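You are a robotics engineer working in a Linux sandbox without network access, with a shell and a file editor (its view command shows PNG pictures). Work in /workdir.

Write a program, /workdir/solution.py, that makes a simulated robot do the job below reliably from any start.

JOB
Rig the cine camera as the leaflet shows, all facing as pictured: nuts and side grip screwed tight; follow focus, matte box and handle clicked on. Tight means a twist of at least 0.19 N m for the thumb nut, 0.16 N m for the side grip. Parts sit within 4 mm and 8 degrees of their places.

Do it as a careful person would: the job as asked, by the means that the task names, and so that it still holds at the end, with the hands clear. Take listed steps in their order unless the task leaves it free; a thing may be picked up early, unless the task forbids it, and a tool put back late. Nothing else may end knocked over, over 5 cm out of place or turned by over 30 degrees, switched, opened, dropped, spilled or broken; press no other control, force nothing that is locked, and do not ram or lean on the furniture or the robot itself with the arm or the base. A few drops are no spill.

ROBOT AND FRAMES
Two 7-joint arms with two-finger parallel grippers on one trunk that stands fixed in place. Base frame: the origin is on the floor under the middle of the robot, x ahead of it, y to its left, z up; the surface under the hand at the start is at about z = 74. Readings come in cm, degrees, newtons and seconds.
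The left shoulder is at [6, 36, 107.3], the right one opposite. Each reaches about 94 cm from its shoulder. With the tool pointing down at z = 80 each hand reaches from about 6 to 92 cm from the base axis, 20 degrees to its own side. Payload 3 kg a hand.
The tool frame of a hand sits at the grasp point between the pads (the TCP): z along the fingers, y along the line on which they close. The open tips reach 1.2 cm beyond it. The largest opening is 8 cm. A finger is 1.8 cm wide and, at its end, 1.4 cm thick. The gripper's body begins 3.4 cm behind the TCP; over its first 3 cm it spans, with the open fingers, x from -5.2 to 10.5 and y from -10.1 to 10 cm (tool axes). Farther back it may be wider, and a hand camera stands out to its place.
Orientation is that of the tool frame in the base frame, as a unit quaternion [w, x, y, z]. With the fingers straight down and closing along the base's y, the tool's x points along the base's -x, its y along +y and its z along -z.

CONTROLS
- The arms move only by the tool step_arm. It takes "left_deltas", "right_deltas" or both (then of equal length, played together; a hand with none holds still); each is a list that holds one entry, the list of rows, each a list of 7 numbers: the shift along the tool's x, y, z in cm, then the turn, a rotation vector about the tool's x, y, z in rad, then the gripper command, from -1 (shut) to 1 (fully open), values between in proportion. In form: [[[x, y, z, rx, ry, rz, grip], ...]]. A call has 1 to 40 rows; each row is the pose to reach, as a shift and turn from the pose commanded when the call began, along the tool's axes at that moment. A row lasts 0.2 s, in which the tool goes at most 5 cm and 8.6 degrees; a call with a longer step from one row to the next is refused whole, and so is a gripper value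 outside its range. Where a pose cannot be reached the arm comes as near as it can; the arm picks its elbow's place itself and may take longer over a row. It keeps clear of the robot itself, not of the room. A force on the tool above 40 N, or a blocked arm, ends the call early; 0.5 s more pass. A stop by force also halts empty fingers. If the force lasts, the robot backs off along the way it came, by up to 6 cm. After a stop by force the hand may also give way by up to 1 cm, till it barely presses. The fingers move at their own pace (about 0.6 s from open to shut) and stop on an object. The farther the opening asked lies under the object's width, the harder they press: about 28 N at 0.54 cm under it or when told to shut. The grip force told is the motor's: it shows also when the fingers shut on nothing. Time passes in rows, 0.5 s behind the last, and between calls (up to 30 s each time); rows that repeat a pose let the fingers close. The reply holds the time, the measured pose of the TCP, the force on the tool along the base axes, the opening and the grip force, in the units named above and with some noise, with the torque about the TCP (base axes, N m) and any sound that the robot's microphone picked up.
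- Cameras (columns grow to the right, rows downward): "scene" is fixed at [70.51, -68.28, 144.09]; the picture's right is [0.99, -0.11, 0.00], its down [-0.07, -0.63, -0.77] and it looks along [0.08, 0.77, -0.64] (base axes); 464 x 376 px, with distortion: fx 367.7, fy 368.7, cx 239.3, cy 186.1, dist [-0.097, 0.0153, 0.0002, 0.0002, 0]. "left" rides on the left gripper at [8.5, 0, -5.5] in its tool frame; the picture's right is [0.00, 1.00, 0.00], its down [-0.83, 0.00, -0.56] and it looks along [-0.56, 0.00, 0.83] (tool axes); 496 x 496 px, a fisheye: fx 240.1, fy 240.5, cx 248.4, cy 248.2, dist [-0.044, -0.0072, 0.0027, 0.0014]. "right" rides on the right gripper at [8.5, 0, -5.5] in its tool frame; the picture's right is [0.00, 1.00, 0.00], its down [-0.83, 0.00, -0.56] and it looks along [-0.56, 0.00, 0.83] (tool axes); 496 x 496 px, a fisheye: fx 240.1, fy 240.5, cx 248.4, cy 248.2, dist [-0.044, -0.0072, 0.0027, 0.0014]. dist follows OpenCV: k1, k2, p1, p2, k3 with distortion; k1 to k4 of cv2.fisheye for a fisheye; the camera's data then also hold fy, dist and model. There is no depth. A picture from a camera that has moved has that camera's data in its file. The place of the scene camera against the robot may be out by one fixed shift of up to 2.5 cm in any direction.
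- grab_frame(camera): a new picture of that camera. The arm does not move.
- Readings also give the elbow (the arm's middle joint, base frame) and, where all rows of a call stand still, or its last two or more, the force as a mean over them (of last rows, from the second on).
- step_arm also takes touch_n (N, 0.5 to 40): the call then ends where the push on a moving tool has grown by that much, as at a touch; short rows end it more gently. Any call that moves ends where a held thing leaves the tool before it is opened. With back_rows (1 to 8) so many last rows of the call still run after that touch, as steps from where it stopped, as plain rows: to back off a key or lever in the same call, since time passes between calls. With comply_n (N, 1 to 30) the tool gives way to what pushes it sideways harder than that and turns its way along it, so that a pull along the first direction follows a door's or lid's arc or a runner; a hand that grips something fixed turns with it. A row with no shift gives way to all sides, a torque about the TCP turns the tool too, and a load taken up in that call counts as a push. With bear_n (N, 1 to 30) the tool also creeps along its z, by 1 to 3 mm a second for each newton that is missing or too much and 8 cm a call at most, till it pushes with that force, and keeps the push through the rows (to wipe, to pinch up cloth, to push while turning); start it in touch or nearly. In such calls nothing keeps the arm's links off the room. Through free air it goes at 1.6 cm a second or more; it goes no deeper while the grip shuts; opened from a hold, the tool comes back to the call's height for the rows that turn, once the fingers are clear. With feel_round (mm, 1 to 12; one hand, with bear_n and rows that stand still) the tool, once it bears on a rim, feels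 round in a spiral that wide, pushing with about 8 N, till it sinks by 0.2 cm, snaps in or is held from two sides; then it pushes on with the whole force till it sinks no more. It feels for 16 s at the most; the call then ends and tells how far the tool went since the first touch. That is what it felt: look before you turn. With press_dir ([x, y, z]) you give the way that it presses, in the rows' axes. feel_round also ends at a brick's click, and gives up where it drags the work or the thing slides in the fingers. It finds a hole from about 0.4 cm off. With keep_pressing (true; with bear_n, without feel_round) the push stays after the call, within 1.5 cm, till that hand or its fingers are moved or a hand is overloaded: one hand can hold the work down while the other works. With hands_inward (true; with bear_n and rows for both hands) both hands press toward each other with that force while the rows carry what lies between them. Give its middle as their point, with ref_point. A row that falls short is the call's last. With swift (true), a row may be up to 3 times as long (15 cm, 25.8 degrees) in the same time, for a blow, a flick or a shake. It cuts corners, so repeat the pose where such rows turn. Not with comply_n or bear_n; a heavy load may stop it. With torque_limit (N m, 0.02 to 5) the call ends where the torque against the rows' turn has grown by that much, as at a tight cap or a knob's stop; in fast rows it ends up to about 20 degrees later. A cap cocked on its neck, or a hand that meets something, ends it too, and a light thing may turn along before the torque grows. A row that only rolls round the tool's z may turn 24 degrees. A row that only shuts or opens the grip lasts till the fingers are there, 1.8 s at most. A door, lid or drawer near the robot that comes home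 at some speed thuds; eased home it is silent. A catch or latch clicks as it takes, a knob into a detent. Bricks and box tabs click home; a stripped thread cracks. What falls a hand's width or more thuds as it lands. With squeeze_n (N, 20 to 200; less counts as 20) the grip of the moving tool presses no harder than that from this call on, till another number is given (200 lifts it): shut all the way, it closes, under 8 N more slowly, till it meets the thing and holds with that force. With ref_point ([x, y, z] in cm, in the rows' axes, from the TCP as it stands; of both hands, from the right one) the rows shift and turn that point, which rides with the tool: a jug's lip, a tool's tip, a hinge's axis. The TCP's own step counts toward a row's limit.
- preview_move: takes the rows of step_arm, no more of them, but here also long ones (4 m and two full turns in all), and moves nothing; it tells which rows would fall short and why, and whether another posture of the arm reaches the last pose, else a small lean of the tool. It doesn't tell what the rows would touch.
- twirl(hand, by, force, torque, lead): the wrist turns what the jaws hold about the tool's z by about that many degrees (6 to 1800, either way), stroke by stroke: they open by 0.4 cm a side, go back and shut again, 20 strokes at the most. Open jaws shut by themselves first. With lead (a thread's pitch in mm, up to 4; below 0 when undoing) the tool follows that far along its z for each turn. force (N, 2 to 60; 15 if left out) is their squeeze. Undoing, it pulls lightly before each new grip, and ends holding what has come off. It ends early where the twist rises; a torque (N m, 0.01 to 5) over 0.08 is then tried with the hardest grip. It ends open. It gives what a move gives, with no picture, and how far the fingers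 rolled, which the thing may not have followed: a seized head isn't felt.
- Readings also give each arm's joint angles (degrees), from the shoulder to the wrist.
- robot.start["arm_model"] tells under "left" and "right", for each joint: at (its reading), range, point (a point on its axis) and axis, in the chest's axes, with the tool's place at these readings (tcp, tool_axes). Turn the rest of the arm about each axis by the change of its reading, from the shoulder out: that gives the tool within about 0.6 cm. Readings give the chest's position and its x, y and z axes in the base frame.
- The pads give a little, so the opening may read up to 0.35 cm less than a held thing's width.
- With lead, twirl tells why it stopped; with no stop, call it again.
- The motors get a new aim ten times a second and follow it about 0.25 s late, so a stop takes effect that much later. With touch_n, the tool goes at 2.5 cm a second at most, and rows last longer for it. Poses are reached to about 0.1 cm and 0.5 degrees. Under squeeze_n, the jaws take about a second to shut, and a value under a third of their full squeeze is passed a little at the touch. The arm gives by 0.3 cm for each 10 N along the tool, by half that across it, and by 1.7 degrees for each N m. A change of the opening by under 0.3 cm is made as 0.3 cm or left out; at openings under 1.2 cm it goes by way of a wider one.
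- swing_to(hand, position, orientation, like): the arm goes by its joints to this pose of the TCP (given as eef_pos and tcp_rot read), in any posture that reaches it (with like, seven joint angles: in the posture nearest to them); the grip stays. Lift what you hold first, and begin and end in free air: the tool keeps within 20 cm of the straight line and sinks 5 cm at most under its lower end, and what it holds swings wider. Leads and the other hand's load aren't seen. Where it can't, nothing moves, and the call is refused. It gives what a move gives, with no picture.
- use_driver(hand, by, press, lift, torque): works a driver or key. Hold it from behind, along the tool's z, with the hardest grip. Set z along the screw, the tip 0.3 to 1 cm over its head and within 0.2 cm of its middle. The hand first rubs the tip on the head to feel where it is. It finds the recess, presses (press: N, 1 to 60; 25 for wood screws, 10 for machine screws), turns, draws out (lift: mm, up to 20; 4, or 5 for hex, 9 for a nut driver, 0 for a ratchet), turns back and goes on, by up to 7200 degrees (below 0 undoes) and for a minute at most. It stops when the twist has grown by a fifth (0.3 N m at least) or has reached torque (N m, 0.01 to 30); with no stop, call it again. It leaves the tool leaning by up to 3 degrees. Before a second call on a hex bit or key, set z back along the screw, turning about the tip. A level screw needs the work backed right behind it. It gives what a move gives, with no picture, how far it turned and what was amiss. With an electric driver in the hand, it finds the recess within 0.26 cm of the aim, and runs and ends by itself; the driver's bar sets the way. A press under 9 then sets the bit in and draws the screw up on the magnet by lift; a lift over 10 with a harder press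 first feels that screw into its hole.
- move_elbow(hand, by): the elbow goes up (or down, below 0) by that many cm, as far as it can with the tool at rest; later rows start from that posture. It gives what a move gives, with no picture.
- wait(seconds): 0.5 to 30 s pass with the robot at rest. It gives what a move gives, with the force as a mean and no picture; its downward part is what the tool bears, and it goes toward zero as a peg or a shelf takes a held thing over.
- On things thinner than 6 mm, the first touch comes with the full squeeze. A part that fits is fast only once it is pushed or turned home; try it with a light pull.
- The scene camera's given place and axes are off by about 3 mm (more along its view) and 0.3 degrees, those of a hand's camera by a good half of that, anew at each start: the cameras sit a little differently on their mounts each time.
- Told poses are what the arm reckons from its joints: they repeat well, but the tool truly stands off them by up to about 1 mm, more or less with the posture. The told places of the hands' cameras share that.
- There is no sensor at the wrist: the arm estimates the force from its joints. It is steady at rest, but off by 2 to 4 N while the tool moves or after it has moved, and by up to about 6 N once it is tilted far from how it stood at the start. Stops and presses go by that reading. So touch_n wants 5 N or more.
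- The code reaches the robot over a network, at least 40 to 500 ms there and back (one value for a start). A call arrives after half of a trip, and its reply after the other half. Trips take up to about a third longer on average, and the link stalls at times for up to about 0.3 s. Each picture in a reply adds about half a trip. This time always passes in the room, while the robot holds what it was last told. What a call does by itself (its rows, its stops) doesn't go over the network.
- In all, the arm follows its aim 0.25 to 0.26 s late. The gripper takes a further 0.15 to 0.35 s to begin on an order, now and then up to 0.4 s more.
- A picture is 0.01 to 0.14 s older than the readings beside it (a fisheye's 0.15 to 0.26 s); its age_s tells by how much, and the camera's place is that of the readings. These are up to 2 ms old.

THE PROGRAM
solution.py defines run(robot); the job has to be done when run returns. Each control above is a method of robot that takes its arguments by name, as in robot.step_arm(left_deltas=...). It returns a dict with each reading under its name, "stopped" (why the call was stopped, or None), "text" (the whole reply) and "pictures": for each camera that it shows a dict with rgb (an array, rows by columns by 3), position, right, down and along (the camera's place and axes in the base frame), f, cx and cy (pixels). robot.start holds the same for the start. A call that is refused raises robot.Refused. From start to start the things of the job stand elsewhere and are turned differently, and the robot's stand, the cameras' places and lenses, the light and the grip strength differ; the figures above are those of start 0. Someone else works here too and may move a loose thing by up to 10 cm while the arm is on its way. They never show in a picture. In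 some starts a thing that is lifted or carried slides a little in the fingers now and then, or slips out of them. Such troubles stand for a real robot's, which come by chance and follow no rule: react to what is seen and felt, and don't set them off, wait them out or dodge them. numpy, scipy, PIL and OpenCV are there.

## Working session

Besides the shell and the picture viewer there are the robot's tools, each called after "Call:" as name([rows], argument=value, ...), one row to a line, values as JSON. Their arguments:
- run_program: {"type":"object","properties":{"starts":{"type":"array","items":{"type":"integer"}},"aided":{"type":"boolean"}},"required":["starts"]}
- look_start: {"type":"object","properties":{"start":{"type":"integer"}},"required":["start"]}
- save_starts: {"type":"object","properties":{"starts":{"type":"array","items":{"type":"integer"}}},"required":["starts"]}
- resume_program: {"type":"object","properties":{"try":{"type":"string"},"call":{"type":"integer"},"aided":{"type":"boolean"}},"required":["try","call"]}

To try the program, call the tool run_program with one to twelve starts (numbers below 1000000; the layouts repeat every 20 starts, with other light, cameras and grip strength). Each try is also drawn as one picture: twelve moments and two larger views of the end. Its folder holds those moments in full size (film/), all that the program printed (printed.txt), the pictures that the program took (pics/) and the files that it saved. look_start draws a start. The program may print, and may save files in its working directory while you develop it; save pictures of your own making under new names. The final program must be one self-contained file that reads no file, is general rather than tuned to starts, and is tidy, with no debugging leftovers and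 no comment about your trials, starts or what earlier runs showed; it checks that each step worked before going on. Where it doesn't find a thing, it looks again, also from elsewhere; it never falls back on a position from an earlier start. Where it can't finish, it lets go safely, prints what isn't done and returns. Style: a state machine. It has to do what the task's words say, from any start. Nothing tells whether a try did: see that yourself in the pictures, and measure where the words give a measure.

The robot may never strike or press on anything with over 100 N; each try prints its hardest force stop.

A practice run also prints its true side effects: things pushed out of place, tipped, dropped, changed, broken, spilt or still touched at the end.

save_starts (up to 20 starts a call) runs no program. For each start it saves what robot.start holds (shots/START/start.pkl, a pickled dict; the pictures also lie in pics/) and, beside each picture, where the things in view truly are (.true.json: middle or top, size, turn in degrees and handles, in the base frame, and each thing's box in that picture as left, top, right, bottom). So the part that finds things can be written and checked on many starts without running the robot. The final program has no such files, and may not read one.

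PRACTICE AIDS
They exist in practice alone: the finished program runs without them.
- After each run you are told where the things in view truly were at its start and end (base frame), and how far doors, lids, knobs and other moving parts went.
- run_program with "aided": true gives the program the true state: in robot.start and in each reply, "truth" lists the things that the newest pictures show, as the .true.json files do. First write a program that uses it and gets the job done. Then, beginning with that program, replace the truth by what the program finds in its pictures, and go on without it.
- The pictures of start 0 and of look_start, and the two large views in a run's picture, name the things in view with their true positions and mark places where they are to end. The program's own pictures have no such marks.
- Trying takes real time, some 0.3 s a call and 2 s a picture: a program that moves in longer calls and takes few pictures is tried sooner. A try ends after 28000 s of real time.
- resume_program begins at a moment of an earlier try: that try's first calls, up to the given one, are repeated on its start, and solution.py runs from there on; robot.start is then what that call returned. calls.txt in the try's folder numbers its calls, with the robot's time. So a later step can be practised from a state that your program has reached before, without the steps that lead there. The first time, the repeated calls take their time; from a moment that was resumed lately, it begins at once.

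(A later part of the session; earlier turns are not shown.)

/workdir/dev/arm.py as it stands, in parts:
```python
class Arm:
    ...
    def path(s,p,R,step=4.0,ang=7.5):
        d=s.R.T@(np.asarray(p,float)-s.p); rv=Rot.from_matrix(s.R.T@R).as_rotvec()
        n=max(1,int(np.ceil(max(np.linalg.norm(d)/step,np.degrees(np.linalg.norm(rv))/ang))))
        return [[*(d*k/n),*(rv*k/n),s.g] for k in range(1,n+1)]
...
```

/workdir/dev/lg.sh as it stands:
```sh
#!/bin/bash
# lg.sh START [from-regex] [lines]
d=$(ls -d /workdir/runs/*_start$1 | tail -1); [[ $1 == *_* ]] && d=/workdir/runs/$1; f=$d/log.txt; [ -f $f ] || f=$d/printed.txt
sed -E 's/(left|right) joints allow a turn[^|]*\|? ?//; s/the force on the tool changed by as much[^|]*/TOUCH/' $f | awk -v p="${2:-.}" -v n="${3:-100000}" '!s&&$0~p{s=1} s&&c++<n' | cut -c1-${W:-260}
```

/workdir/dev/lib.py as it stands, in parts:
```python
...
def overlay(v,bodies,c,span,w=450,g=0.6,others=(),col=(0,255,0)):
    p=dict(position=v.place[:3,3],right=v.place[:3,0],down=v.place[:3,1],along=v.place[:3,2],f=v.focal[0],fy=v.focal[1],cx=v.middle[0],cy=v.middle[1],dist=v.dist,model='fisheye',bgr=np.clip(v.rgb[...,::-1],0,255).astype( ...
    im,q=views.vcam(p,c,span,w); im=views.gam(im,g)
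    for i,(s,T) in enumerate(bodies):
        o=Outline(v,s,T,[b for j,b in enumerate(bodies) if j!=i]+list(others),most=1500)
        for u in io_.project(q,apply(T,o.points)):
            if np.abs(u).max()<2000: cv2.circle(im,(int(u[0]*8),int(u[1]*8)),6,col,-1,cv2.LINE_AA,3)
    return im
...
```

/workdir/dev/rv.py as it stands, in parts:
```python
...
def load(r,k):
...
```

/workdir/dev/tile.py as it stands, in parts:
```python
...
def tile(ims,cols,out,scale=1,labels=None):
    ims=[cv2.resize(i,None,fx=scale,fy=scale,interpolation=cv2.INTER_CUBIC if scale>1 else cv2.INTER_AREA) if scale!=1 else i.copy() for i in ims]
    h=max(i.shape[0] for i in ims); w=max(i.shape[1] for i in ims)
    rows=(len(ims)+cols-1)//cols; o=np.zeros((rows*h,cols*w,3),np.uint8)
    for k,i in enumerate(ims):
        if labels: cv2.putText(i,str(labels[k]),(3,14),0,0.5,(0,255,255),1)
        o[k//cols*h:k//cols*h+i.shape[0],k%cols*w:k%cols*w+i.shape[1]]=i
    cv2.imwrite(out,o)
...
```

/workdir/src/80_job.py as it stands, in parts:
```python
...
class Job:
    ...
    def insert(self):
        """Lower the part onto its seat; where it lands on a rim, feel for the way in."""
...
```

```bash
cd /workdir && export W=330; dev/lg.sh 31 | grep -n -B3 "met something"; sed -n '168,172p' runs/021_start31/calls.txt;  for s in 25 26 27 31; do dev/lg.sh $s 'GRASP: matte' 5; done;  dev/lg.sh 27 | grep -A5 'GRASP: matte' | tail -6; grep -m1 stock runs/021_start25/log.txt; grep -c . runs/021_start27/printed.txt; grep -i -E "heard" runs/021_start*/log.txt | cut -c1-60,100-260
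```

```text
242-GRASP: cine camera t365 cpu29
243-   #169 t366 l n1  -> [65.1, 19.66, 86.23] w7.55 F[0, -1, -1] Tz0.27 yaw89 
244-   #170 t370 l n15 {'touch_n': 7} -> [65.15, 19.67, 80.19] w7.55 F[0, 0, 2] Tz0.15 yaw89 
245:cine camera: the fingers met something on the way to it
168 365.2 s grab_frame
169 366.3 s step_arm
170 370.0 s step_arm
171 371.7 s step_arm
172 375.9 s step_arm
GRASP: matte box t355 cpu30
   #148 t356 l n1  -> [58.76, 43.01, 90.45] w3.01 F[1, 0, 0] Tz0.02 yaw89 
   #149 t360 l n15 {'touch_n': 7} -> [58.71, 43.03, 84.49] w3.01 F[0, 0, 0] Tz0.02 yaw89 
   #150 t366 l n1  -> [58.76, 43.02, 84.57] w4.06 F[2, 0, 2] Tz0.02 yaw89 
   #151 t368 l n4  -> [58.73, 43.04, 86.76] w4.06 F[0, -1, -2] Tz-0.01 yaw89 
GRASP: matte box t390 cpu35
   #185 t392 l n1  -> [68.37, 42.93, 90.6] w3.00 F[0, 0, 0] Tz-0.03 yaw90 
   #186 t395 l n15 {'touch_n': 7} -> [68.48, 43.01, 84.56] w3.00 F[0, 0, 0] Tz-0.01 yaw90 
   #187 t401 l n1  -> [68.47, 43.01, 84.56] w3.96 F[0, 0, 0] Tz-0.01 yaw90 
   #188 t402 l n4  -> [68.43, 42.99, 86.89] w3.96 F[0, 1, -4] Tz-0.05 yaw90 
GRASP: matte box t401 cpu35
   #204 t402 l n1  -> [68.2, 32.78, 90.33] w3.05 F[1, 0, 2] Tz-0.01 yaw93 
   #205 t406 l n15 {'touch_n': 7} -> [68.22, 32.77, 84.33] w3.05 F[1, 0, 3] Tz-0.11 yaw93 
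   #206 t411 l n1  -> [68.18, 32.74, 84.34] w3.33 F[0, 0, 1] Tz-0.11 yaw93 
   #207 t412 l n1  -> [68.18, 32.73, 84.34] w2.83 F[0, 0, 1] Tz-0.12 yaw93 
GRASP: matte box t440 cpu32
   #209 t441 l n1  -> [63.88, 32.68, 90.48] w2.95 F[0, 0, 2] Tz0.14 yaw89 
   #210 t445 l n15 {'touch_n': 7} -> [63.85, 32.62, 84.49] w2.95 F[0, -1, 1] Tz0.14 yaw89 
   #211 t451 l n1  -> [63.85, 32.62, 84.54] w4.05 F[-1, -1, 2] Tz0.00 yaw89 
   #212 t452 l n4  -> [63.84, 32.71, 86.82] w4.05 F[1, 0, -3] Tz-0.11 yaw89 
GRASP: matte box t450 cpu37
   #230 t451 l n1  -> [68.21, 32.83, 90.66] w2.83 F[0, 0, 2] Tz-0.03 yaw93 
   #231 t455 l n15 {'touch_n': 7} -> [68.23, 32.78, 84.66] w2.83 F[0, 1, 3] Tz0.01 yaw93 
   #232 t460 l n1  -> [68.22, 32.8, 84.67] w4.06 F[1, 0, 2] Tz0.02 yaw93 
   #233 t462 l n4  -> [68.22, 32.78, 87.04] w4.06 F[0, 1, -1] Tz-0.13 yaw93 
ALIGN: matte box t462 cpu37
     stock rod base [58.8, 4.9, 73.9]/59/0, follow focus [47.6, 33.0, 74.3]/-90/0, side grip [46.6, -19.5, 74.5]/0/0, cage post [51.6, -22.0, 74.4]/0/0, cage post [51.6, -17.1, 74.3]/0/0, cine camera [60.1, 32.3, 74.3]/88/0, matte box [58.5, 43.9, 74.3]/-90/0, teal filter [45.0, 44.1, 74.4]/-90/0, orange filter [45.0, 39.6, 74.6]/-90/0, top plate [42.2, -36.5, 75.1]/-105/2, thumb nut [41.6, -17.0, 74.4]/0/0, thumb nut [41.6, -22.5, 74.4]/0/0, microphone [57.1, -24.0, 74.3]/-92/0, battery [49.0, 27.2, 74.4]/-90/0, top handle [62.6, -22.0, 74.4]/-90/0, field monitor [32.2, -29.8, 74.4]/170/0
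9
runs/021_start25/log.txt:   #58 t156 l n8 {'touch_n': 30} ->5] Tz0.11 yaw180 heard: snap
runs/021_start25/log.txt:   #158 t384 l n8 {'touch_n': 30} -25] Tz0.05 yaw89 heard: snap
runs/021_start25/log.txt:   #564 t1147 r n2 {'feel_round': 401, 1.0]} -> [54.36, -0.99, 89.9] w2.18 F[-1, 0, 2] Tz-0.08 yaw-91 the right tool went since the first touch: [0.01, 0.02, -0.15] | heard: snap | stopped in row 
runs/021_start26/log.txt:   #58 t146 l n8 {'touch_n': 30} ->2] Tz0.07 yaw180 heard: snap
runs/021_start26/log.txt:   #195 t417 l n8 {'touch_n': 30} -22] Tz0.14 yaw90 heard: snap
runs/021_start26/log.txt:   #228 t478 l n27 {'touch_n': 7} -1] Tz0.05 yaw90 heard: pop | stopped in row 14 (left hand): the force on the tool changed by as much as was asked; the commanded pose now lies on the row's line,
runs/021_start26/log.txt:   #229 t483 l n2 {'feel_round': 4,0, 1.0]} -> [55.78, 16.6, 87.98] w2.54 F[0, 0, 0] Tz0.04 yaw90 the left tool went since the first touch: [0.08, -0.41, -4.44] | heard: snap | stopped in row 2 (l
runs/021_start26/log.txt:   #570 t1065 r n8 {'touch_n': 30}  25] Tz-0.10 yaw-92 heard: snap
runs/021_start27/log.txt:   #79 t171 r n8 {'touch_n': 30} ->] Tz-0.11 yaw-0 heard: snap
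runs/021_start27/log.txt:   #240 t476 l n8 {'touch_n': 30} -5] Tz-0.05 yaw90 heard: snap
runs/021_start31/log.txt:   #58 t145 l n8 {'touch_n': 30} ->] Tz0.11 yaw-0 heard: snap
runs/021_start31/log.txt:   #219 t468 l n8 {'touch_n': 30} -1] Tz0.15 yaw90 heard: snap
runs/021_start31/log.txt:   #570 t1129 r n8 {'touch_n': 30} 1, 25] Tz0.00 yaw-91 heard: snap
```

```bash
cd /workdir && export OMP_NUM_THREADS=1 && grep -n "view" runs/021_start27/log.txt | grep -E "#(281|294|296|301|303) " ; python3 - <<'E'
import sys; sys.path.insert(0,'dev')
from rv import *
ims=[]
for k in (63,67,70,71):
    v=load('27',k); ims.append(overlay(v,[],np.array([55,-12,80.]) if k>63 else np.array([55,-43,75.]),35,500))
v=load('25',4); ims.append(overlay(v,[v.parts[-1].body] if v.parts[-1].place is not None else [],np.array([32,-30,76.]),35,500))
v=load('25',69); ims.append(overlay(v,[v.parts[-1].body],np.array([32,-30,76.]),35,500))
tile(ims,3,'v/a.png')
E
```

```text
427:   #281 view 63 right
446:   #294 view 66 left
448:   #296 view 67 left
453:   #301 view 69 right
455:   #303 view 70 right
```

View /workdir/v/a.png

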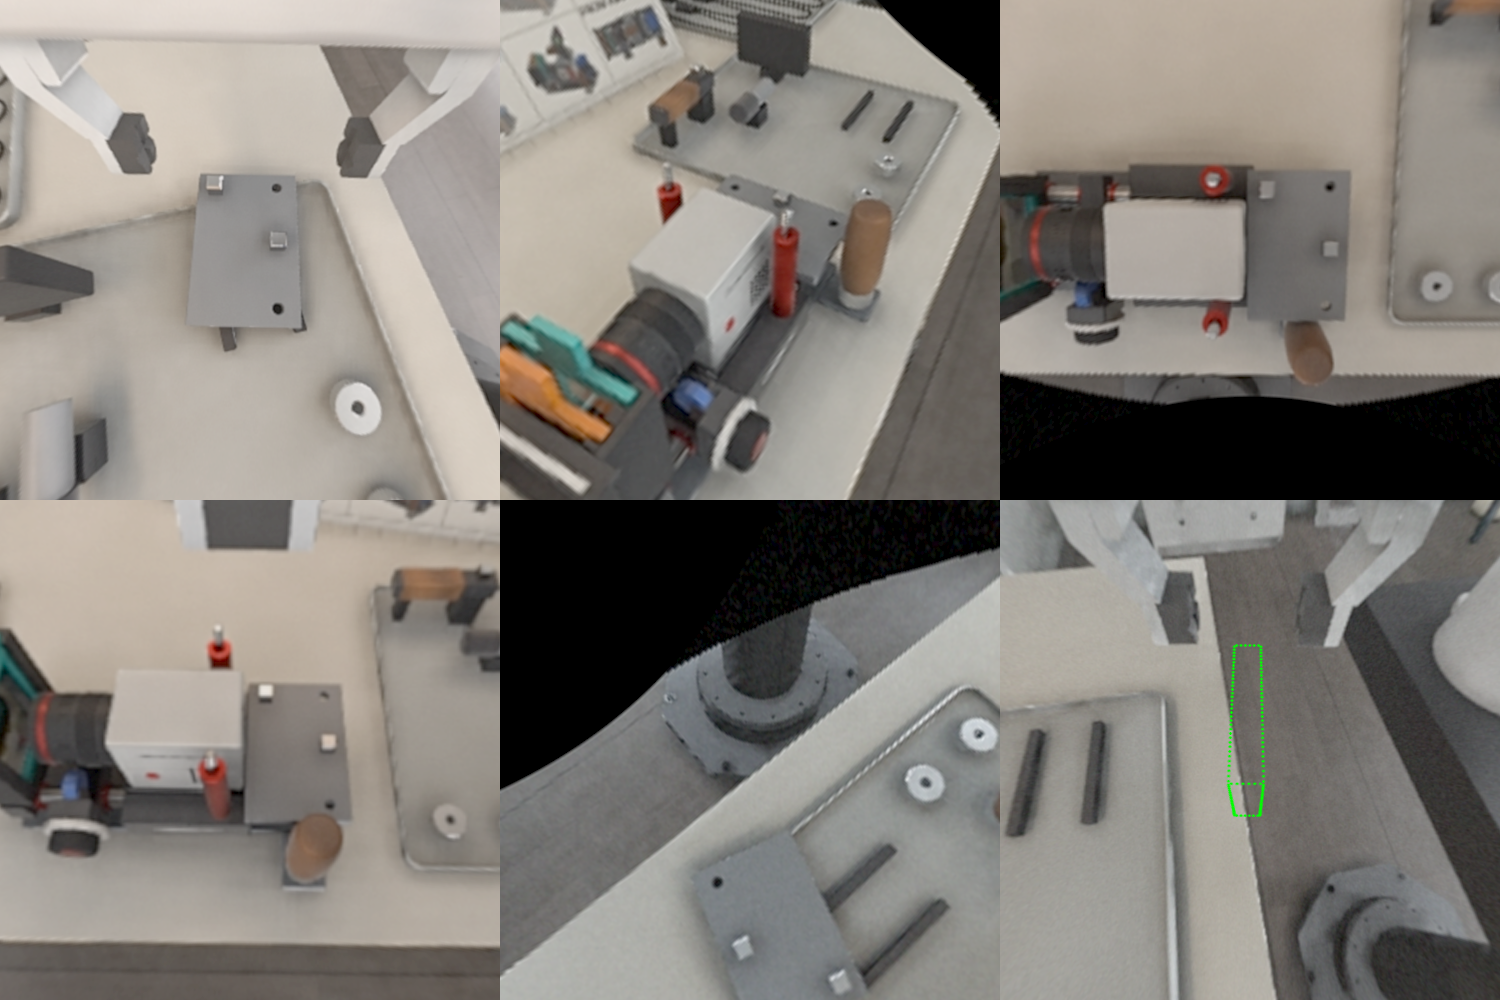

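```bash
cd /workdir && export W=300; dev/lg.sh 26 'PLAN orange' 34 | grep -v ' view '; dev/lg.sh 25 'PLAN top handle' 34 | grep -v ' view '
```

```text
PLAN orange filter left p0 mount lean 0/0 op 4.5/4.5 goal [55.8 16.8 78.5] -90
APPROACH: orange filter t454 cpu37
   #216 t455 l n1  -> [55.64, 15.23, 95.18] w4.56 F[0, 0, -2] Tz-0.05 yaw91 
   #217 t458 l n11  -> [54.48, 39.6, 90.99] w4.56 F[0, 0, -1] Tz-0.11 yaw93 
     fit orange filter 0.62*0.86 moved [0.18, -0.05, -0.14] [-0.5, -0.1, -1.8] ERR [-0.12, -0.08, -0.14] yaw 0.0 tilt 0.5/0.0
GRASP: orange filter t458 cpu38
   #219 t459 l n1  -> [54.73, 39.6, 89.84] w4.56 F[1, 1, 0] Tz-0.09 yaw91 
   #220 t463 l n15 {'touch_n': 7} -> [54.73, 39.6, 83.8] w4.56 F[0, 0, 1] Tz0.05 yaw91 
   #221 t464 l n1  -> [54.76, 39.59, 83.83] w2.54 F[0, 0, 0] Tz-0.08 yaw91 
   #222 t466 l n4  -> [54.73, 39.53, 86.21] w2.54 F[0, 1, -2] Tz-0.01 yaw91 
ALIGN: orange filter t466 cpu38
   #223 t470 l n17  -> [55.56, 17.18, 99.5] w2.54 F[0, -1, -1] Tz0.05 yaw91 
     refit_rig rod base 0.64*0.93 moved [-0.02, 0.02, 0.04] [-0.0, 0.0, -0.0] ERR [-0.02, 0.03, -0.01] yaw -0.3 tilt 0.0/0.0
     fit matte box 0.71*0.93 moved [-0.0, -0.02, -0.01] [-0.1, -0.1, 0.0] ERR [-0.08, 0.03, -0.11] yaw -0.2 tilt 0.3/0.0
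     refit_held orange filter 0.59 0.64 moved [-0.1, 0.02, -0.01] [-0.3, 0.1, 0.7] ERR [-0.11, -0.16, -0.17] yaw 0.0 tilt 0.4/2.0
   #225 t472 l n7 {'touch_n': 8} -> [55.64, 17.14, 96.57] w2.54 F[1, 0, 1] Tz0.15 yaw90 
     refit_rig rod base 0.62*0.89 moved [0.03, -0.0, 0.01] [0.0, 0.0, -0.0] ERR [0.0, 0.03, -0.0] yaw -0.3 tilt 0.0/0.0
     fit matte box 0.69*0.93 moved [-0.01, -0.0, -0.01] [-0.0, -0.0, 0.1] ERR [-0.06, 0.02, -0.11] yaw -0.1 tilt 0.3/0.0
     refit_held orange filter 0.60 0.64 moved [-0.0, 0.0, 0.03] [-0.4, -0.2, 0.0] ERR [-0.04, -0.07, -0.17] yaw 0.0 tilt 0.9/2.0
INSERT: orange filter t472 cpu39
   #227 t475 l n2  -> [55.71, 17.07, 96.36] w2.54 F[1, 1, 0] Tz0.16 yaw90 
   #228 t478 l n27 {'touch_n': 7} -> [55.71, 17.07, 92.43] w2.54 F[0, 0, -1] Tz0.05 yaw90 heard: pop | stopped in row 14 (left hand): TOUCH
   #229 t483 l n2 {'feel_round': 4, 'bear_n': 12, 'press_dir': [-0.02, -0.0, 1.0]} -> [55.78, 16.6, 87.98] w2.54 F[0, 0, 0] Tz0.04 yaw90 the left tool went since the first touch: [0.08, -0.41, -4.44] | heard: snap | stopped in row 2 (left hand): it sank and bears again, or is held from two sides; th
     height -0.09
RELEASE: orange filter t483 cpu39
   #230 t484 l n1  -> [55.78, 16.6, 87.97] w4.56 F[0, 0, -1] Tz0.03 yaw90 
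   #231 t486 l n6  -> [55.77, 16.35, 94.96] w4.56 F[0, 1, -2] Tz-0.04 yaw90 
     fit orange filter 0.41*0.98 moved [-0.01, -0.15, 0.12] [-0.5, -0.0, -0.0] ERR [-0.18, -0.01, 0.04] yaw 0.0 tilt 0.8/0.0
PLAN top plate right p1 mount lean 0/0 op 3.0/3.0 goal [55.7  3.4 85.2] -90
APPROACH: top plate t486 cpu39
PLAN top handle right p0 mount lean 0/0 op 4.1/4.1 goal [54.4 -1.  86. ] -91
APPROACH: top handle t1108 cpu39
   #550 t1109 r n1  -> [41.95, -46.97, 105.88] w4.19 F[-1, 0, 1] Tz0.05 yaw-180 
   #551 t1114 l n18  -> [41.92, 47.05, 105.81] w7.39 F[0, 0, 0] Tz0.00 yaw180 
   #552 t1118 r n17  -> [62.5, -22.01, 85.23] w4.19 F[-1, 0, 1] Tz0.04 yaw-90 
     fit top handle 0.76*0.88 moved [-0.04, 0.06, -0.04] [-0.0, 0.0, 0.0] ERR [0.04, -0.06, -0.04] yaw -0.2 tilt 0.0/0.0
GRASP: top handle t1118 cpu39
   #554 t1120 r n1  -> [62.42, -21.96, 84.25] w4.19 F[-1, -1, 1] Tz-0.04 yaw-90 
   #555 t1124 r n15 {'touch_n': 7} -> [62.43, -21.92, 78.25] w4.19 F[-1, -1, 2] Tz0.08 yaw-90 
   #556 t1125 r n1  -> [62.45, -21.93, 78.28] w2.18 F[-1, 0, 2] Tz0.08 yaw-90 
   #557 t1127 r n4  -> [62.44, -21.91, 80.69] w2.18 F[0, 0, -2] Tz-0.12 yaw-90 
ALIGN: top handle t1127 cpu39
   #558 t1131 r n16  -> [54.26, -1.0, 94.4] w2.18 F[0, 1, -1] Tz0.06 yaw-91 
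     refit_rig rod base 0.61*0.77 moved [0.01, 0.04, -0.12] [0.0, -0.0, 0.0] ERR [0.08, 0.03, 0.01] yaw -0.4 tilt 0.0/0.0
     fit top plate 0.76*0.89 moved [-0.01, -0.0, -0.01] [-0.1, -0.1, -0.1] ERR [0.04, 0.0, -0.05] yaw -0.2 tilt 0.2/0.0
     refit_held top handle 0.55 0.55 moved [-0.08, -0.07, 0.04] [-1.6, 0.0, -0.6] ERR [0.04, -0.01, -0.05] yaw -0.5 tilt 1.2/1.0
   #560 t1134 r n8 {'touch_n': 8} -> [54.29, -0.93, 91.32] w2.18 F[-1, 1, 0] Tz0.15 yaw-91 
     refit_rig rod base 0.55*0.74 moved [0.0, -0.01, 0.04] [0.0, -0.0, -0.0] ERR [0.09, 0.03, 0.04] yaw -0.4 tilt 0.0/0.0
     fit top plate 0.70*0.80 moved [0.0, 0.0, -0.01] [-0.1, -0.1, -0.0] ERR [0.04, -0.0, -0.02] yaw -0.3 tilt 0.2/0.0
     refit_held top handle 0.52 0.52 moved [0.0, -0.0, 0.0] [-0.1, -0.0, -0.0] ERR [0.08, -0.02, -0.07] yaw -0.6 tilt 0.2/2.0
INSERT: top handle t1134 cpu40
   #562 t1136 r n2  -> [54.27, -0.94, 91.09] w2.18 F[-1, 1, 0] Tz0.09 yaw-91 
   #563 t1138 r n13 {'touch_n': 7} -> [54.34, -1.01, 90.71] w2.18 F[1, -3, -2] Tz0.07 yaw-91 stopped in row 6 (right hand): TOUCH
   #564 t1147 r n2 {'feel_round': 4, 'bear_n': 12, 'press_dir': [0.03, -0.01, 1.0]} -> [54.36, -0.99, 89.9] w2.18 F[-1, 0, 2] Tz-0.08 yaw-91 the right tool went since the first touch: [0.01, 0.02, -0.15] | heard: snap | stopped in row 2 (right hand): it sank and bears again, or is held from two side
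     height 0.07
CLICK: top handle t1147 cpu40
     height 0.07
RELEASE: top handle t1147 cpu40
   #565 t1148 r n1  -> [54.35, -1.0, 89.9] w4.06 F[-3, 1, 1] Tz-0.02 yaw-91 
   #566 t1151 r n7  -> [54.39, -1.51, 96.89] w4.06 F[-1, 0, 0] Tz-0.04 yaw-91 
```

```bash
cd /workdir && cat runs/02[01]_start*/log.txt runs/01*/printed.txt | grep -o -E "stopped[^|]*" | sed -E 's/[0-9.]+/N/g; s/\((left|right) hand\)//' | cut -c1-420 | sort | uniq -c | sort -rn | head -20; grep -h -A2 "touch_n" runs/021_start26/log.txt | grep -A1 "stopped" | cut -c1-100 | sed -n 1,40p
```

```text
     92 stopped in row N : the force on the tool changed by as much as was asked; the commanded pose now lies on the row's line, as far along as the tool got
     21 stopped in row N : it sank and bears again, or is held from two sides; the commanded pose is now the measured one
     15 stopped: the jaws are shut, and hold nothing
     12 stopped in row N : the torque grew by the amount asked; the commanded pose is now the measured one
      8 stopped in row N : the held thing left the tool; the commanded pose is now the measured one
      4 stopped in row N : the force on the tool passed its limit at N N (the readings are from after the stop); the commanded pose is now the measured one
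      2 stopped: the force on the tool passed its limit at N N (the readings are from after the stop); the commanded pose is now the measured one 
      2 stopped in row N : the force on the tool changed by as much 
      2 stopped in row N : the force on the tool changed by as mu 
      1 stopped: the twist at the wrist rose to the torque asked for']
      1 stopped: the twist at the wrist rose to the torque asked for
      1 stopped: the grip shut on nothing
      1 stopped: it turns too hard, or the strokes slip, at about N N m
      1 stopped', 'text', 't', 'left_eef_pos', 'left_tcp_rot', 'left_wrist_force', 'left_mean force', 'left_ft_torque', 'left_grip_width', 'left_gripper_force', 'left_joint angles', 'left_elbow', 'right_eef_pos', 'right_tcp_rot', 'right_wrist_force', 'right_mean force', 'right_ft_torque', 'right_grip_width', 'right_gripper_force', 'right_joint angles', 'right_elbow', 'chest position', 'chest axes', 'fingers rolled', 'strokes
      1 stopped in row N : the force on the tool changed by as muc 
   #41 t113 l n14 {'touch_n': 6} -> [51.46, 56.52, 77.86] w5.16 F[0, 0, 2] Tz-0.05 yaw90 stopped in 
   #42 t115 l n1  -> [51.47, 56.52, 77.86] w7.15 F[0, 0, 2] Tz0.01 yaw90 
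--
   #57 t144 l n14 {'touch_n': 7} -> [55.82, 10.9, 77.98] w1.78 F[1, 1, -1] Tz0.08 yaw-180 stopped in
     height 0.13
--
   #76 t179 r n12 {'touch_n': 7} -> [48.17, -4.74, 82.82] w2.74 F[3, 0, 1] Tz0.03 yaw180 stopped in 
     height 0.49
--
   #144 t306 r n29 {'touch_n': 7} -> [51.57, 1.36, 84.21] w1.56 F[2, -1, 3] Tz-0.06 yaw-180 stopped 
     height 0.05
--
   #160 t338 r n29 {'touch_n': 7} -> [59.89, 1.3, 84.17] w1.46 F[1, -1, 3] Tz0.06 yaw0 stopped in ro
     height 0.11
--
   #177 t373 l n11 {'touch_n': 7} -> [55.77, 5.02, 84.13] w5.59 F[0, 0, -3] Tz0.10 yaw89 stopped in 
   #178 t382 l n2 {'feel_round': 4, 'bear_n': 12, 'press_dir': [0.02, -0.0, 1.0]} -> [55.46, 5.15, 8
     height 0.01
--
   #194 t415 l n14 {'touch_n': 7} -> [55.76, 15.94, 86.28] w3.96 F[-1, 0, 1] Tz0.08 yaw90 stopped in
     height 0.14
--
   #212 t450 l n27 {'touch_n': 7} -> [55.74, 15.03, 88.19] w2.54 F[1, -4, 1] Tz0.07 yaw90 stopped in
     height -0.02
--
   #228 t478 l n27 {'touch_n': 7} -> [55.71, 17.07, 92.43] w2.54 F[0, 0, -1] Tz0.05 yaw90 heard: pop
   #229 t483 l n2 {'feel_round': 4, 'bear_n': 12, 'press_dir': [-0.02, -0.0, 1.0]} -> [55.78, 16.6, 
     height -0.09
--
   #246 t514 r n15 {'touch_n': 7} -> [55.2, 1.43, 89.41] w0.96 F[0, -1, 2] Tz-0.05 yaw180 stopped in
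   #247 t518 r n2 {'feel_round': 4, 'bear_n': 12, 'press_dir': [0.02, -0.01, 1.0]} -> [55.38, 1.31, 
     height 0.03
--
   #277 t568 r n15 {'touch_n': 7} -> [60.37, -22.54, 76.41] w4.54 F[0, 0, 1] Tz0.14 yaw-180 stopped 
   #278 t570 r n1  -> [60.38, -22.56, 76.42] w2.40 F[0, -1, 1] Tz0.13 yaw-180 
--
   #285 t582 r n11 {'touch_n': 7} -> [51.43, 1.34, 88.6] w2.40 F[0, 0, 3] Tz0.01 yaw179 stopped in r
     height 0.63
--
   #381 t754 r n11 {'touch_n': 7} -> [59.43, 1.26, 88.39] w2.40 F[1, 1, 1] Tz0.16 yaw-2 stopped in r
```

```bash
cd /workdir && wc -l src/*.py && cat src/00_head.py src/50_arm.py
```

```text
   90 src/00_head.py
  161 src/10_shape.py
  143 src/20_models.py
  104 src/25_kinds.py
  133 src/30_view.py
  133 src/35_fit.py
  229 src/40_find.py
  215 src/50_arm.py
  189 src/60_scene.py
  239 src/70_plan.py
  339 src/80_job.py
 1975 total
"""Rig the cine camera as the leaflet shows.

Every part is a small 3-D model.  The models are fitted to the edges in the hand
cameras' pictures, on the table and in the fingers, and a state machine takes
the parts through the leaflet's steps.  Lengths are cm; a pose is a 4x4 matrix.
"""
import copy
import itertools
import re

import cv2
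import numpy as np
from scipy.ndimage import binary_fill_holes, distance_transform_edt
from scipy.spatial import ConvexHull
from scipy.spatial.transform import Rotation


# ---------------------------------------------------------------- geometry

def unit(v):
    v = np.asarray(v, float)
    return v / (np.linalg.norm(v, axis=-1, keepdims=True) + 1e-12)


def turn(axis, degrees):
    return Rotation.from_euler(axis, degrees, degrees=True).as_matrix()


def pose(at=(0, 0, 0), rot=None):
    m = np.eye(4)
    m[:3, 3] = at
    if rot is not None:
        m[:3, :3] = rot
    return m


def inverse(m):
    return pose(-m[:3, :3].T @ m[:3, 3], m[:3, :3].T)


def apply(m, points):
    return np.asarray(points, float) @ m[:3, :3].T + m[:3, 3]


def shifted(m, by):
    return pose(m[:3, 3] + by, m[:3, :3])


def nudged(m, twist):
    """The pose shifted by twist[:3] and turned about its origin by twist[3:]."""
    return pose(m[:3, 3] + twist[:3], Rotation.from_rotvec(twist[3:]).as_matrix() @ m[:3, :3])


def twist_between(a, b):
    """The twist that nudges pose a into pose b."""
    return np.r_[b[:3, 3] - a[:3, 3], Rotation.from_matrix(b[:3, :3] @ a[:3, :3].T).as_rotvec()]


def gap_between(a, b):
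    """Distance (cm) and angle (degrees) between two poses."""
    twist = twist_between(a, b)
    return np.linalg.norm(twist[:3]), np.degrees(np.linalg.norm(twist[3:]))


def heading(m):
    return np.degrees(np.arctan2(m[1, 0], m[0, 0]))


def tilt(m):
    return np.degrees(np.arccos(np.clip(m[2, 2], -1, 1)))


def lean(tool):
    """Degrees between a hand's fingers and straight down."""
    return 180 - tilt(tool)


def backed(tool, by):
    return tool @ pose((0, 0, -by))


def wrap(degrees):
    return (degrees + 180) % 360 - 180


TABLE = 74.0
UP = np.array([0.0, 0.0, 1.0])
DOWN = np.diag([-1.0, 1.0, -1.0])


# ---------------------------------------------------------------- the arms

class Kinematics:
    """One arm's joints, from the model that the robot gives at the start."""

    def __init__(self, model, chest):
        self.zero = np.radians(model["at"])
        self.limits = np.radians(model["range"])
        self.points = np.array(model["point"], float) + chest
        self.axes = unit(model["axis"])
        self.tool = pose(np.array(model["tcp"]) + chest,
                         Rotation.from_matrix(np.array(model["tool_axes"], float).T).as_matrix())

    def forward(self, joints):
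        """The tool's pose, and each joint's point and axis."""
        turns = Rotation.from_rotvec(self.axes * (joints - self.zero)[:, None]).as_matrix()
        rot, at, points, axes = np.eye(3), np.zeros(3), [], []
        for step, point, axis in zip(turns, self.points, self.axes):
            points.append(rot @ point + at)
            axes.append(rot @ axis)
            rot = rot @ step
            at = points[-1] - rot @ point
        return pose(at, rot) @ self.tool, np.array(points), np.array(axes)

    def solve(self, target, joints, rounds=12):
        """Joint angles for the target by small steps from `joints`, with the elbow kept up, or None."""
        for round_ in range(rounds):
            tool, points, axes = self.forward(joints)
            error = twist_between(tool, target) * [1, 1, 1, 30, 30, 30]
            if np.abs(error).max() < 0.1:
                return joints
            jacobian = np.vstack([np.cross(axes, tool[:3, 3] - points).T, 30 * axes.T])
            ease = -0.5 * joints * [0, 0, 1, 0, 1, 0, 0] * (round_ < 2)
            step = ease + jacobian.T @ np.linalg.solve(jacobian @ jacobian.T + np.eye(6), error - jacobian @ ease)
            joints = joints + step * min(1, 0.4 / np.abs(step).max())
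        return None

    def slack(self, joints):
        """Degrees left to the nearest joint limit; a stretched elbow counts as one."""
        room = np.minimum(joints - self.limits[:, 0], self.limits[:, 1] - joints)
        return min(np.degrees(room.min()), np.degrees(joints[3]) - 38)

    def follow(self, poses, joints, margin=7):
        """The joint angles along a path, or None where it can't be followed."""
        margin = min(margin, self.slack(joints) - 1)
        track = []
        for target in poses:
            joints = self.solve(target, joints)
            if joints is None or self.slack(joints) < margin:
                return None
            track.append(joints)
        return track

    def spins(self, start, end, joints):
        """The turns about the vertical by which the arm gets from start to end, with its joints there."""
        short = spin_between(start, end)
        for spin in (short, short - np.copysign(360, short)):
            track = self.follow(between(start, end, spin, 8, 25), joints)
            if track:
                yield spin, track[-1]


def between(start, end, spin=None, step=3.0, degrees=7.0):
    """Evenly spaced poses up to `end`.  `spin` is the turn about the vertical on the way."""
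    spin = spin_between(start, end) if spin is None else spin
    rock = Rotation.from_matrix(turn("z", -spin) @ end[:3, :3] @ start[:3, :3].T).as_rotvec()
    way = end[:3, 3] - start[:3, 3]
    count = int(max(1, np.ceil(np.linalg.norm(way) / step),
                    np.ceil((abs(spin) + np.degrees(np.linalg.norm(rock))) / degrees)))
    return [pose(start[:3, 3] + share * way,
                 turn("z", share * spin) @ Rotation.from_rotvec(share * rock).as_matrix() @ start[:3, :3])
            for share in np.arange(1, count + 1) / count]


def spin_between(start, end):
    _, _, z, w = Rotation.from_matrix(end[:3, :3] @ start[:3, :3].T).as_quat()
    return wrap(2 * np.degrees(np.arctan2(z, w)))


class Trouble(Exception):
    """A step didn't go as it should."""


class Lost(Trouble):
    """The rig isn't where it was last seen."""


class Link:
    """The robot, with its newest readings and the sounds that it has heard."""

    def __init__(self, robot):
        self.robot, self.reading, self.sounds = robot, robot.start, []

    def call(self, control, **arguments):
        try:
            reply = getattr(self.robot, control)(**arguments)
        except self.robot.Refused as refusal:
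            raise Trouble(f"{control} was refused: {refusal}") from None
        if "left_eef_pos" in reply:
            self.reading = reply
        self.sounds += re.findall(r"heard: (.*)", reply["text"])
        return reply


class Hand:
    LENS = np.radians(34.2)
    MOUNT = pose((8.5, 0, -5.5), np.array([[0, -np.cos(LENS), -np.sin(LENS)], [1, 0, 0],
                                           [0, -np.sin(LENS), np.cos(LENS)]]))

    def __init__(self, link, side):
        self.link, self.side = link, side
        self.arm = Kinematics(link.reading["arm_model"][side], link.reading["chest position"])
        self.aim = self.tool
        self.asked = 8.0
        self.mount = self.MOUNT
        self.sign = 1 if side == "left" else -1
        self.shoulder = self.arm.points[0, :2]
        self.home = pose((42, 47 * self.sign, 106), DOWN)
        self.home_joints = next((joints for _, joints in self.arm.spins(self.tool, self.home, self.joints)), self.joints)

    def read(self, name):
        return self.link.reading[f"{self.side}_{name}"]

    @property
    def tool(self):
        w, x, y, z = self.read("tcp_rot")
        return pose(self.read("eef_pos"), Rotation.from_quat([x, y, z, w]).as_matrix())

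    @property
    def joints(self):
        return np.radians(self.read("joint angles"))

    @property
    def opening(self):
        return self.read("grip_width")

    @property
    def force(self):
        return np.array(self.read("wrist_force"))

    @property
    def twist(self):
        return self.read("ft_torque")[2]

    def reaches(self, tool):
        """The joint angles at that pose, in a list that is empty where the arm can't get there from above."""
        above = pose((*tool[:2, 3], max(100, tool[2, 3] + STANDOFF)), tool[:3, :3])
        tracks = (self.arm.follow(between(above, tool, 0, 8), joints)
                  for _, joints in self.arm.spins(self.home, above, self.home_joints))
        return [track[-1] for track in itertools.islice(filter(None, tracks), 1)]

    def strain(self, tool):
        """A price for reaching far, or for turning the wrist near its stops."""
        out = tool[:2, 3] - self.shoulder
        wrist = wrap(heading(tool) + 180 - np.degrees(np.arctan2(out[1], out[0])) + 45 * self.sign)
        return 0.05 * np.linalg.norm(out) + 0.4 * max(0, np.linalg.norm(out) - 68) + 0.04 * max(0, abs(wrist) - 100)

    def play(self, poses, **options):
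        """Send the poses as rows, and keep track of the pose that the arm aims at."""
        for first in range(0, len(poses), 40):
            chunk = poses[first:first + 40]
            steps = [inverse(self.aim) @ p for p in chunk]
            rows = [[*map(float, s[:3, 3]), *map(float, Rotation.from_matrix(s[:3, :3]).as_rotvec()),
                     self.asked / 4 - 1] for s in steps]
            reply = self.link.call("step_arm", **{f"{self.side}_deltas": [rows]}, **options)
            distance, angle = gap_between(self.tool, chunk[-1])
            astray = reply["stopped"] or "commanded pose" in reply["text"]
            self.aim = self.tool if astray else chunk[-1]
            if reply["stopped"] or distance > 1.5:
                break
        return reply

    def glide(self, target, step=3.0, degrees=7.0, **options):
        return self.play(between(self.aim, target, None, step, degrees), **options)

    def settle(self, target, step=1.5):
        """Go to a pose nearby and come to rest there."""
        for _ in range(3):
            self.play(between(self.aim, target, None, step) + [target])
            if self.aim is target:
                break

    def roll(self, axis, angle, step, **options):
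        """Roll about the z of the pose `axis`, to that many degrees from it."""
        now = heading(inverse(axis) @ self.aim)
        return self.play([axis @ pose(rot=turn("z", a)) for a in np.linspace(now, angle, int(abs(angle - now) / step) + 2)],
                         **options)

    def open_to(self, width, **options):
        self.asked = float(np.clip(width, 0, 8))
        return self.play([self.aim], **options)

    def look(self):
        return self.view(self.link.call("grab_frame", camera=self.side)["pictures"][self.side])

    def view(self, picture):
        view = View(picture)
        view.tool = pose(self.tool[:3, 3], view.place[:3, :3] @ self.MOUNT[:3, :3].T)
        view.place = view.tool @ self.mount
        view.hand, view.opening = self, self.opening
        return view

    def calibrate(self, views):
        """Find how the camera truly sits on the hand, from the fingers' edges in its pictures."""
        own = [view for view in views if view.hand is self]
        jaws = Shape([solid.moved(pose((0, side * own[0].opening / 2, 0)))
                      for side in BOTH for solid in finger(side)[:3]], 0.1)
        seen = [view.moved(inverse(view.tool)) for view in own]
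        for view in seen:
            view.bodies = []
        fit = Fit(jaws, np.eye(4), seen, np.array([0.2, 0.2, 0.2, 0.17, 0.17, 0.17]))
        if fit.score > LIKELY:
            self.mount = inverse(fit.place) @ self.mount
        for view in own:
            view.place = view.tool @ self.mount
```

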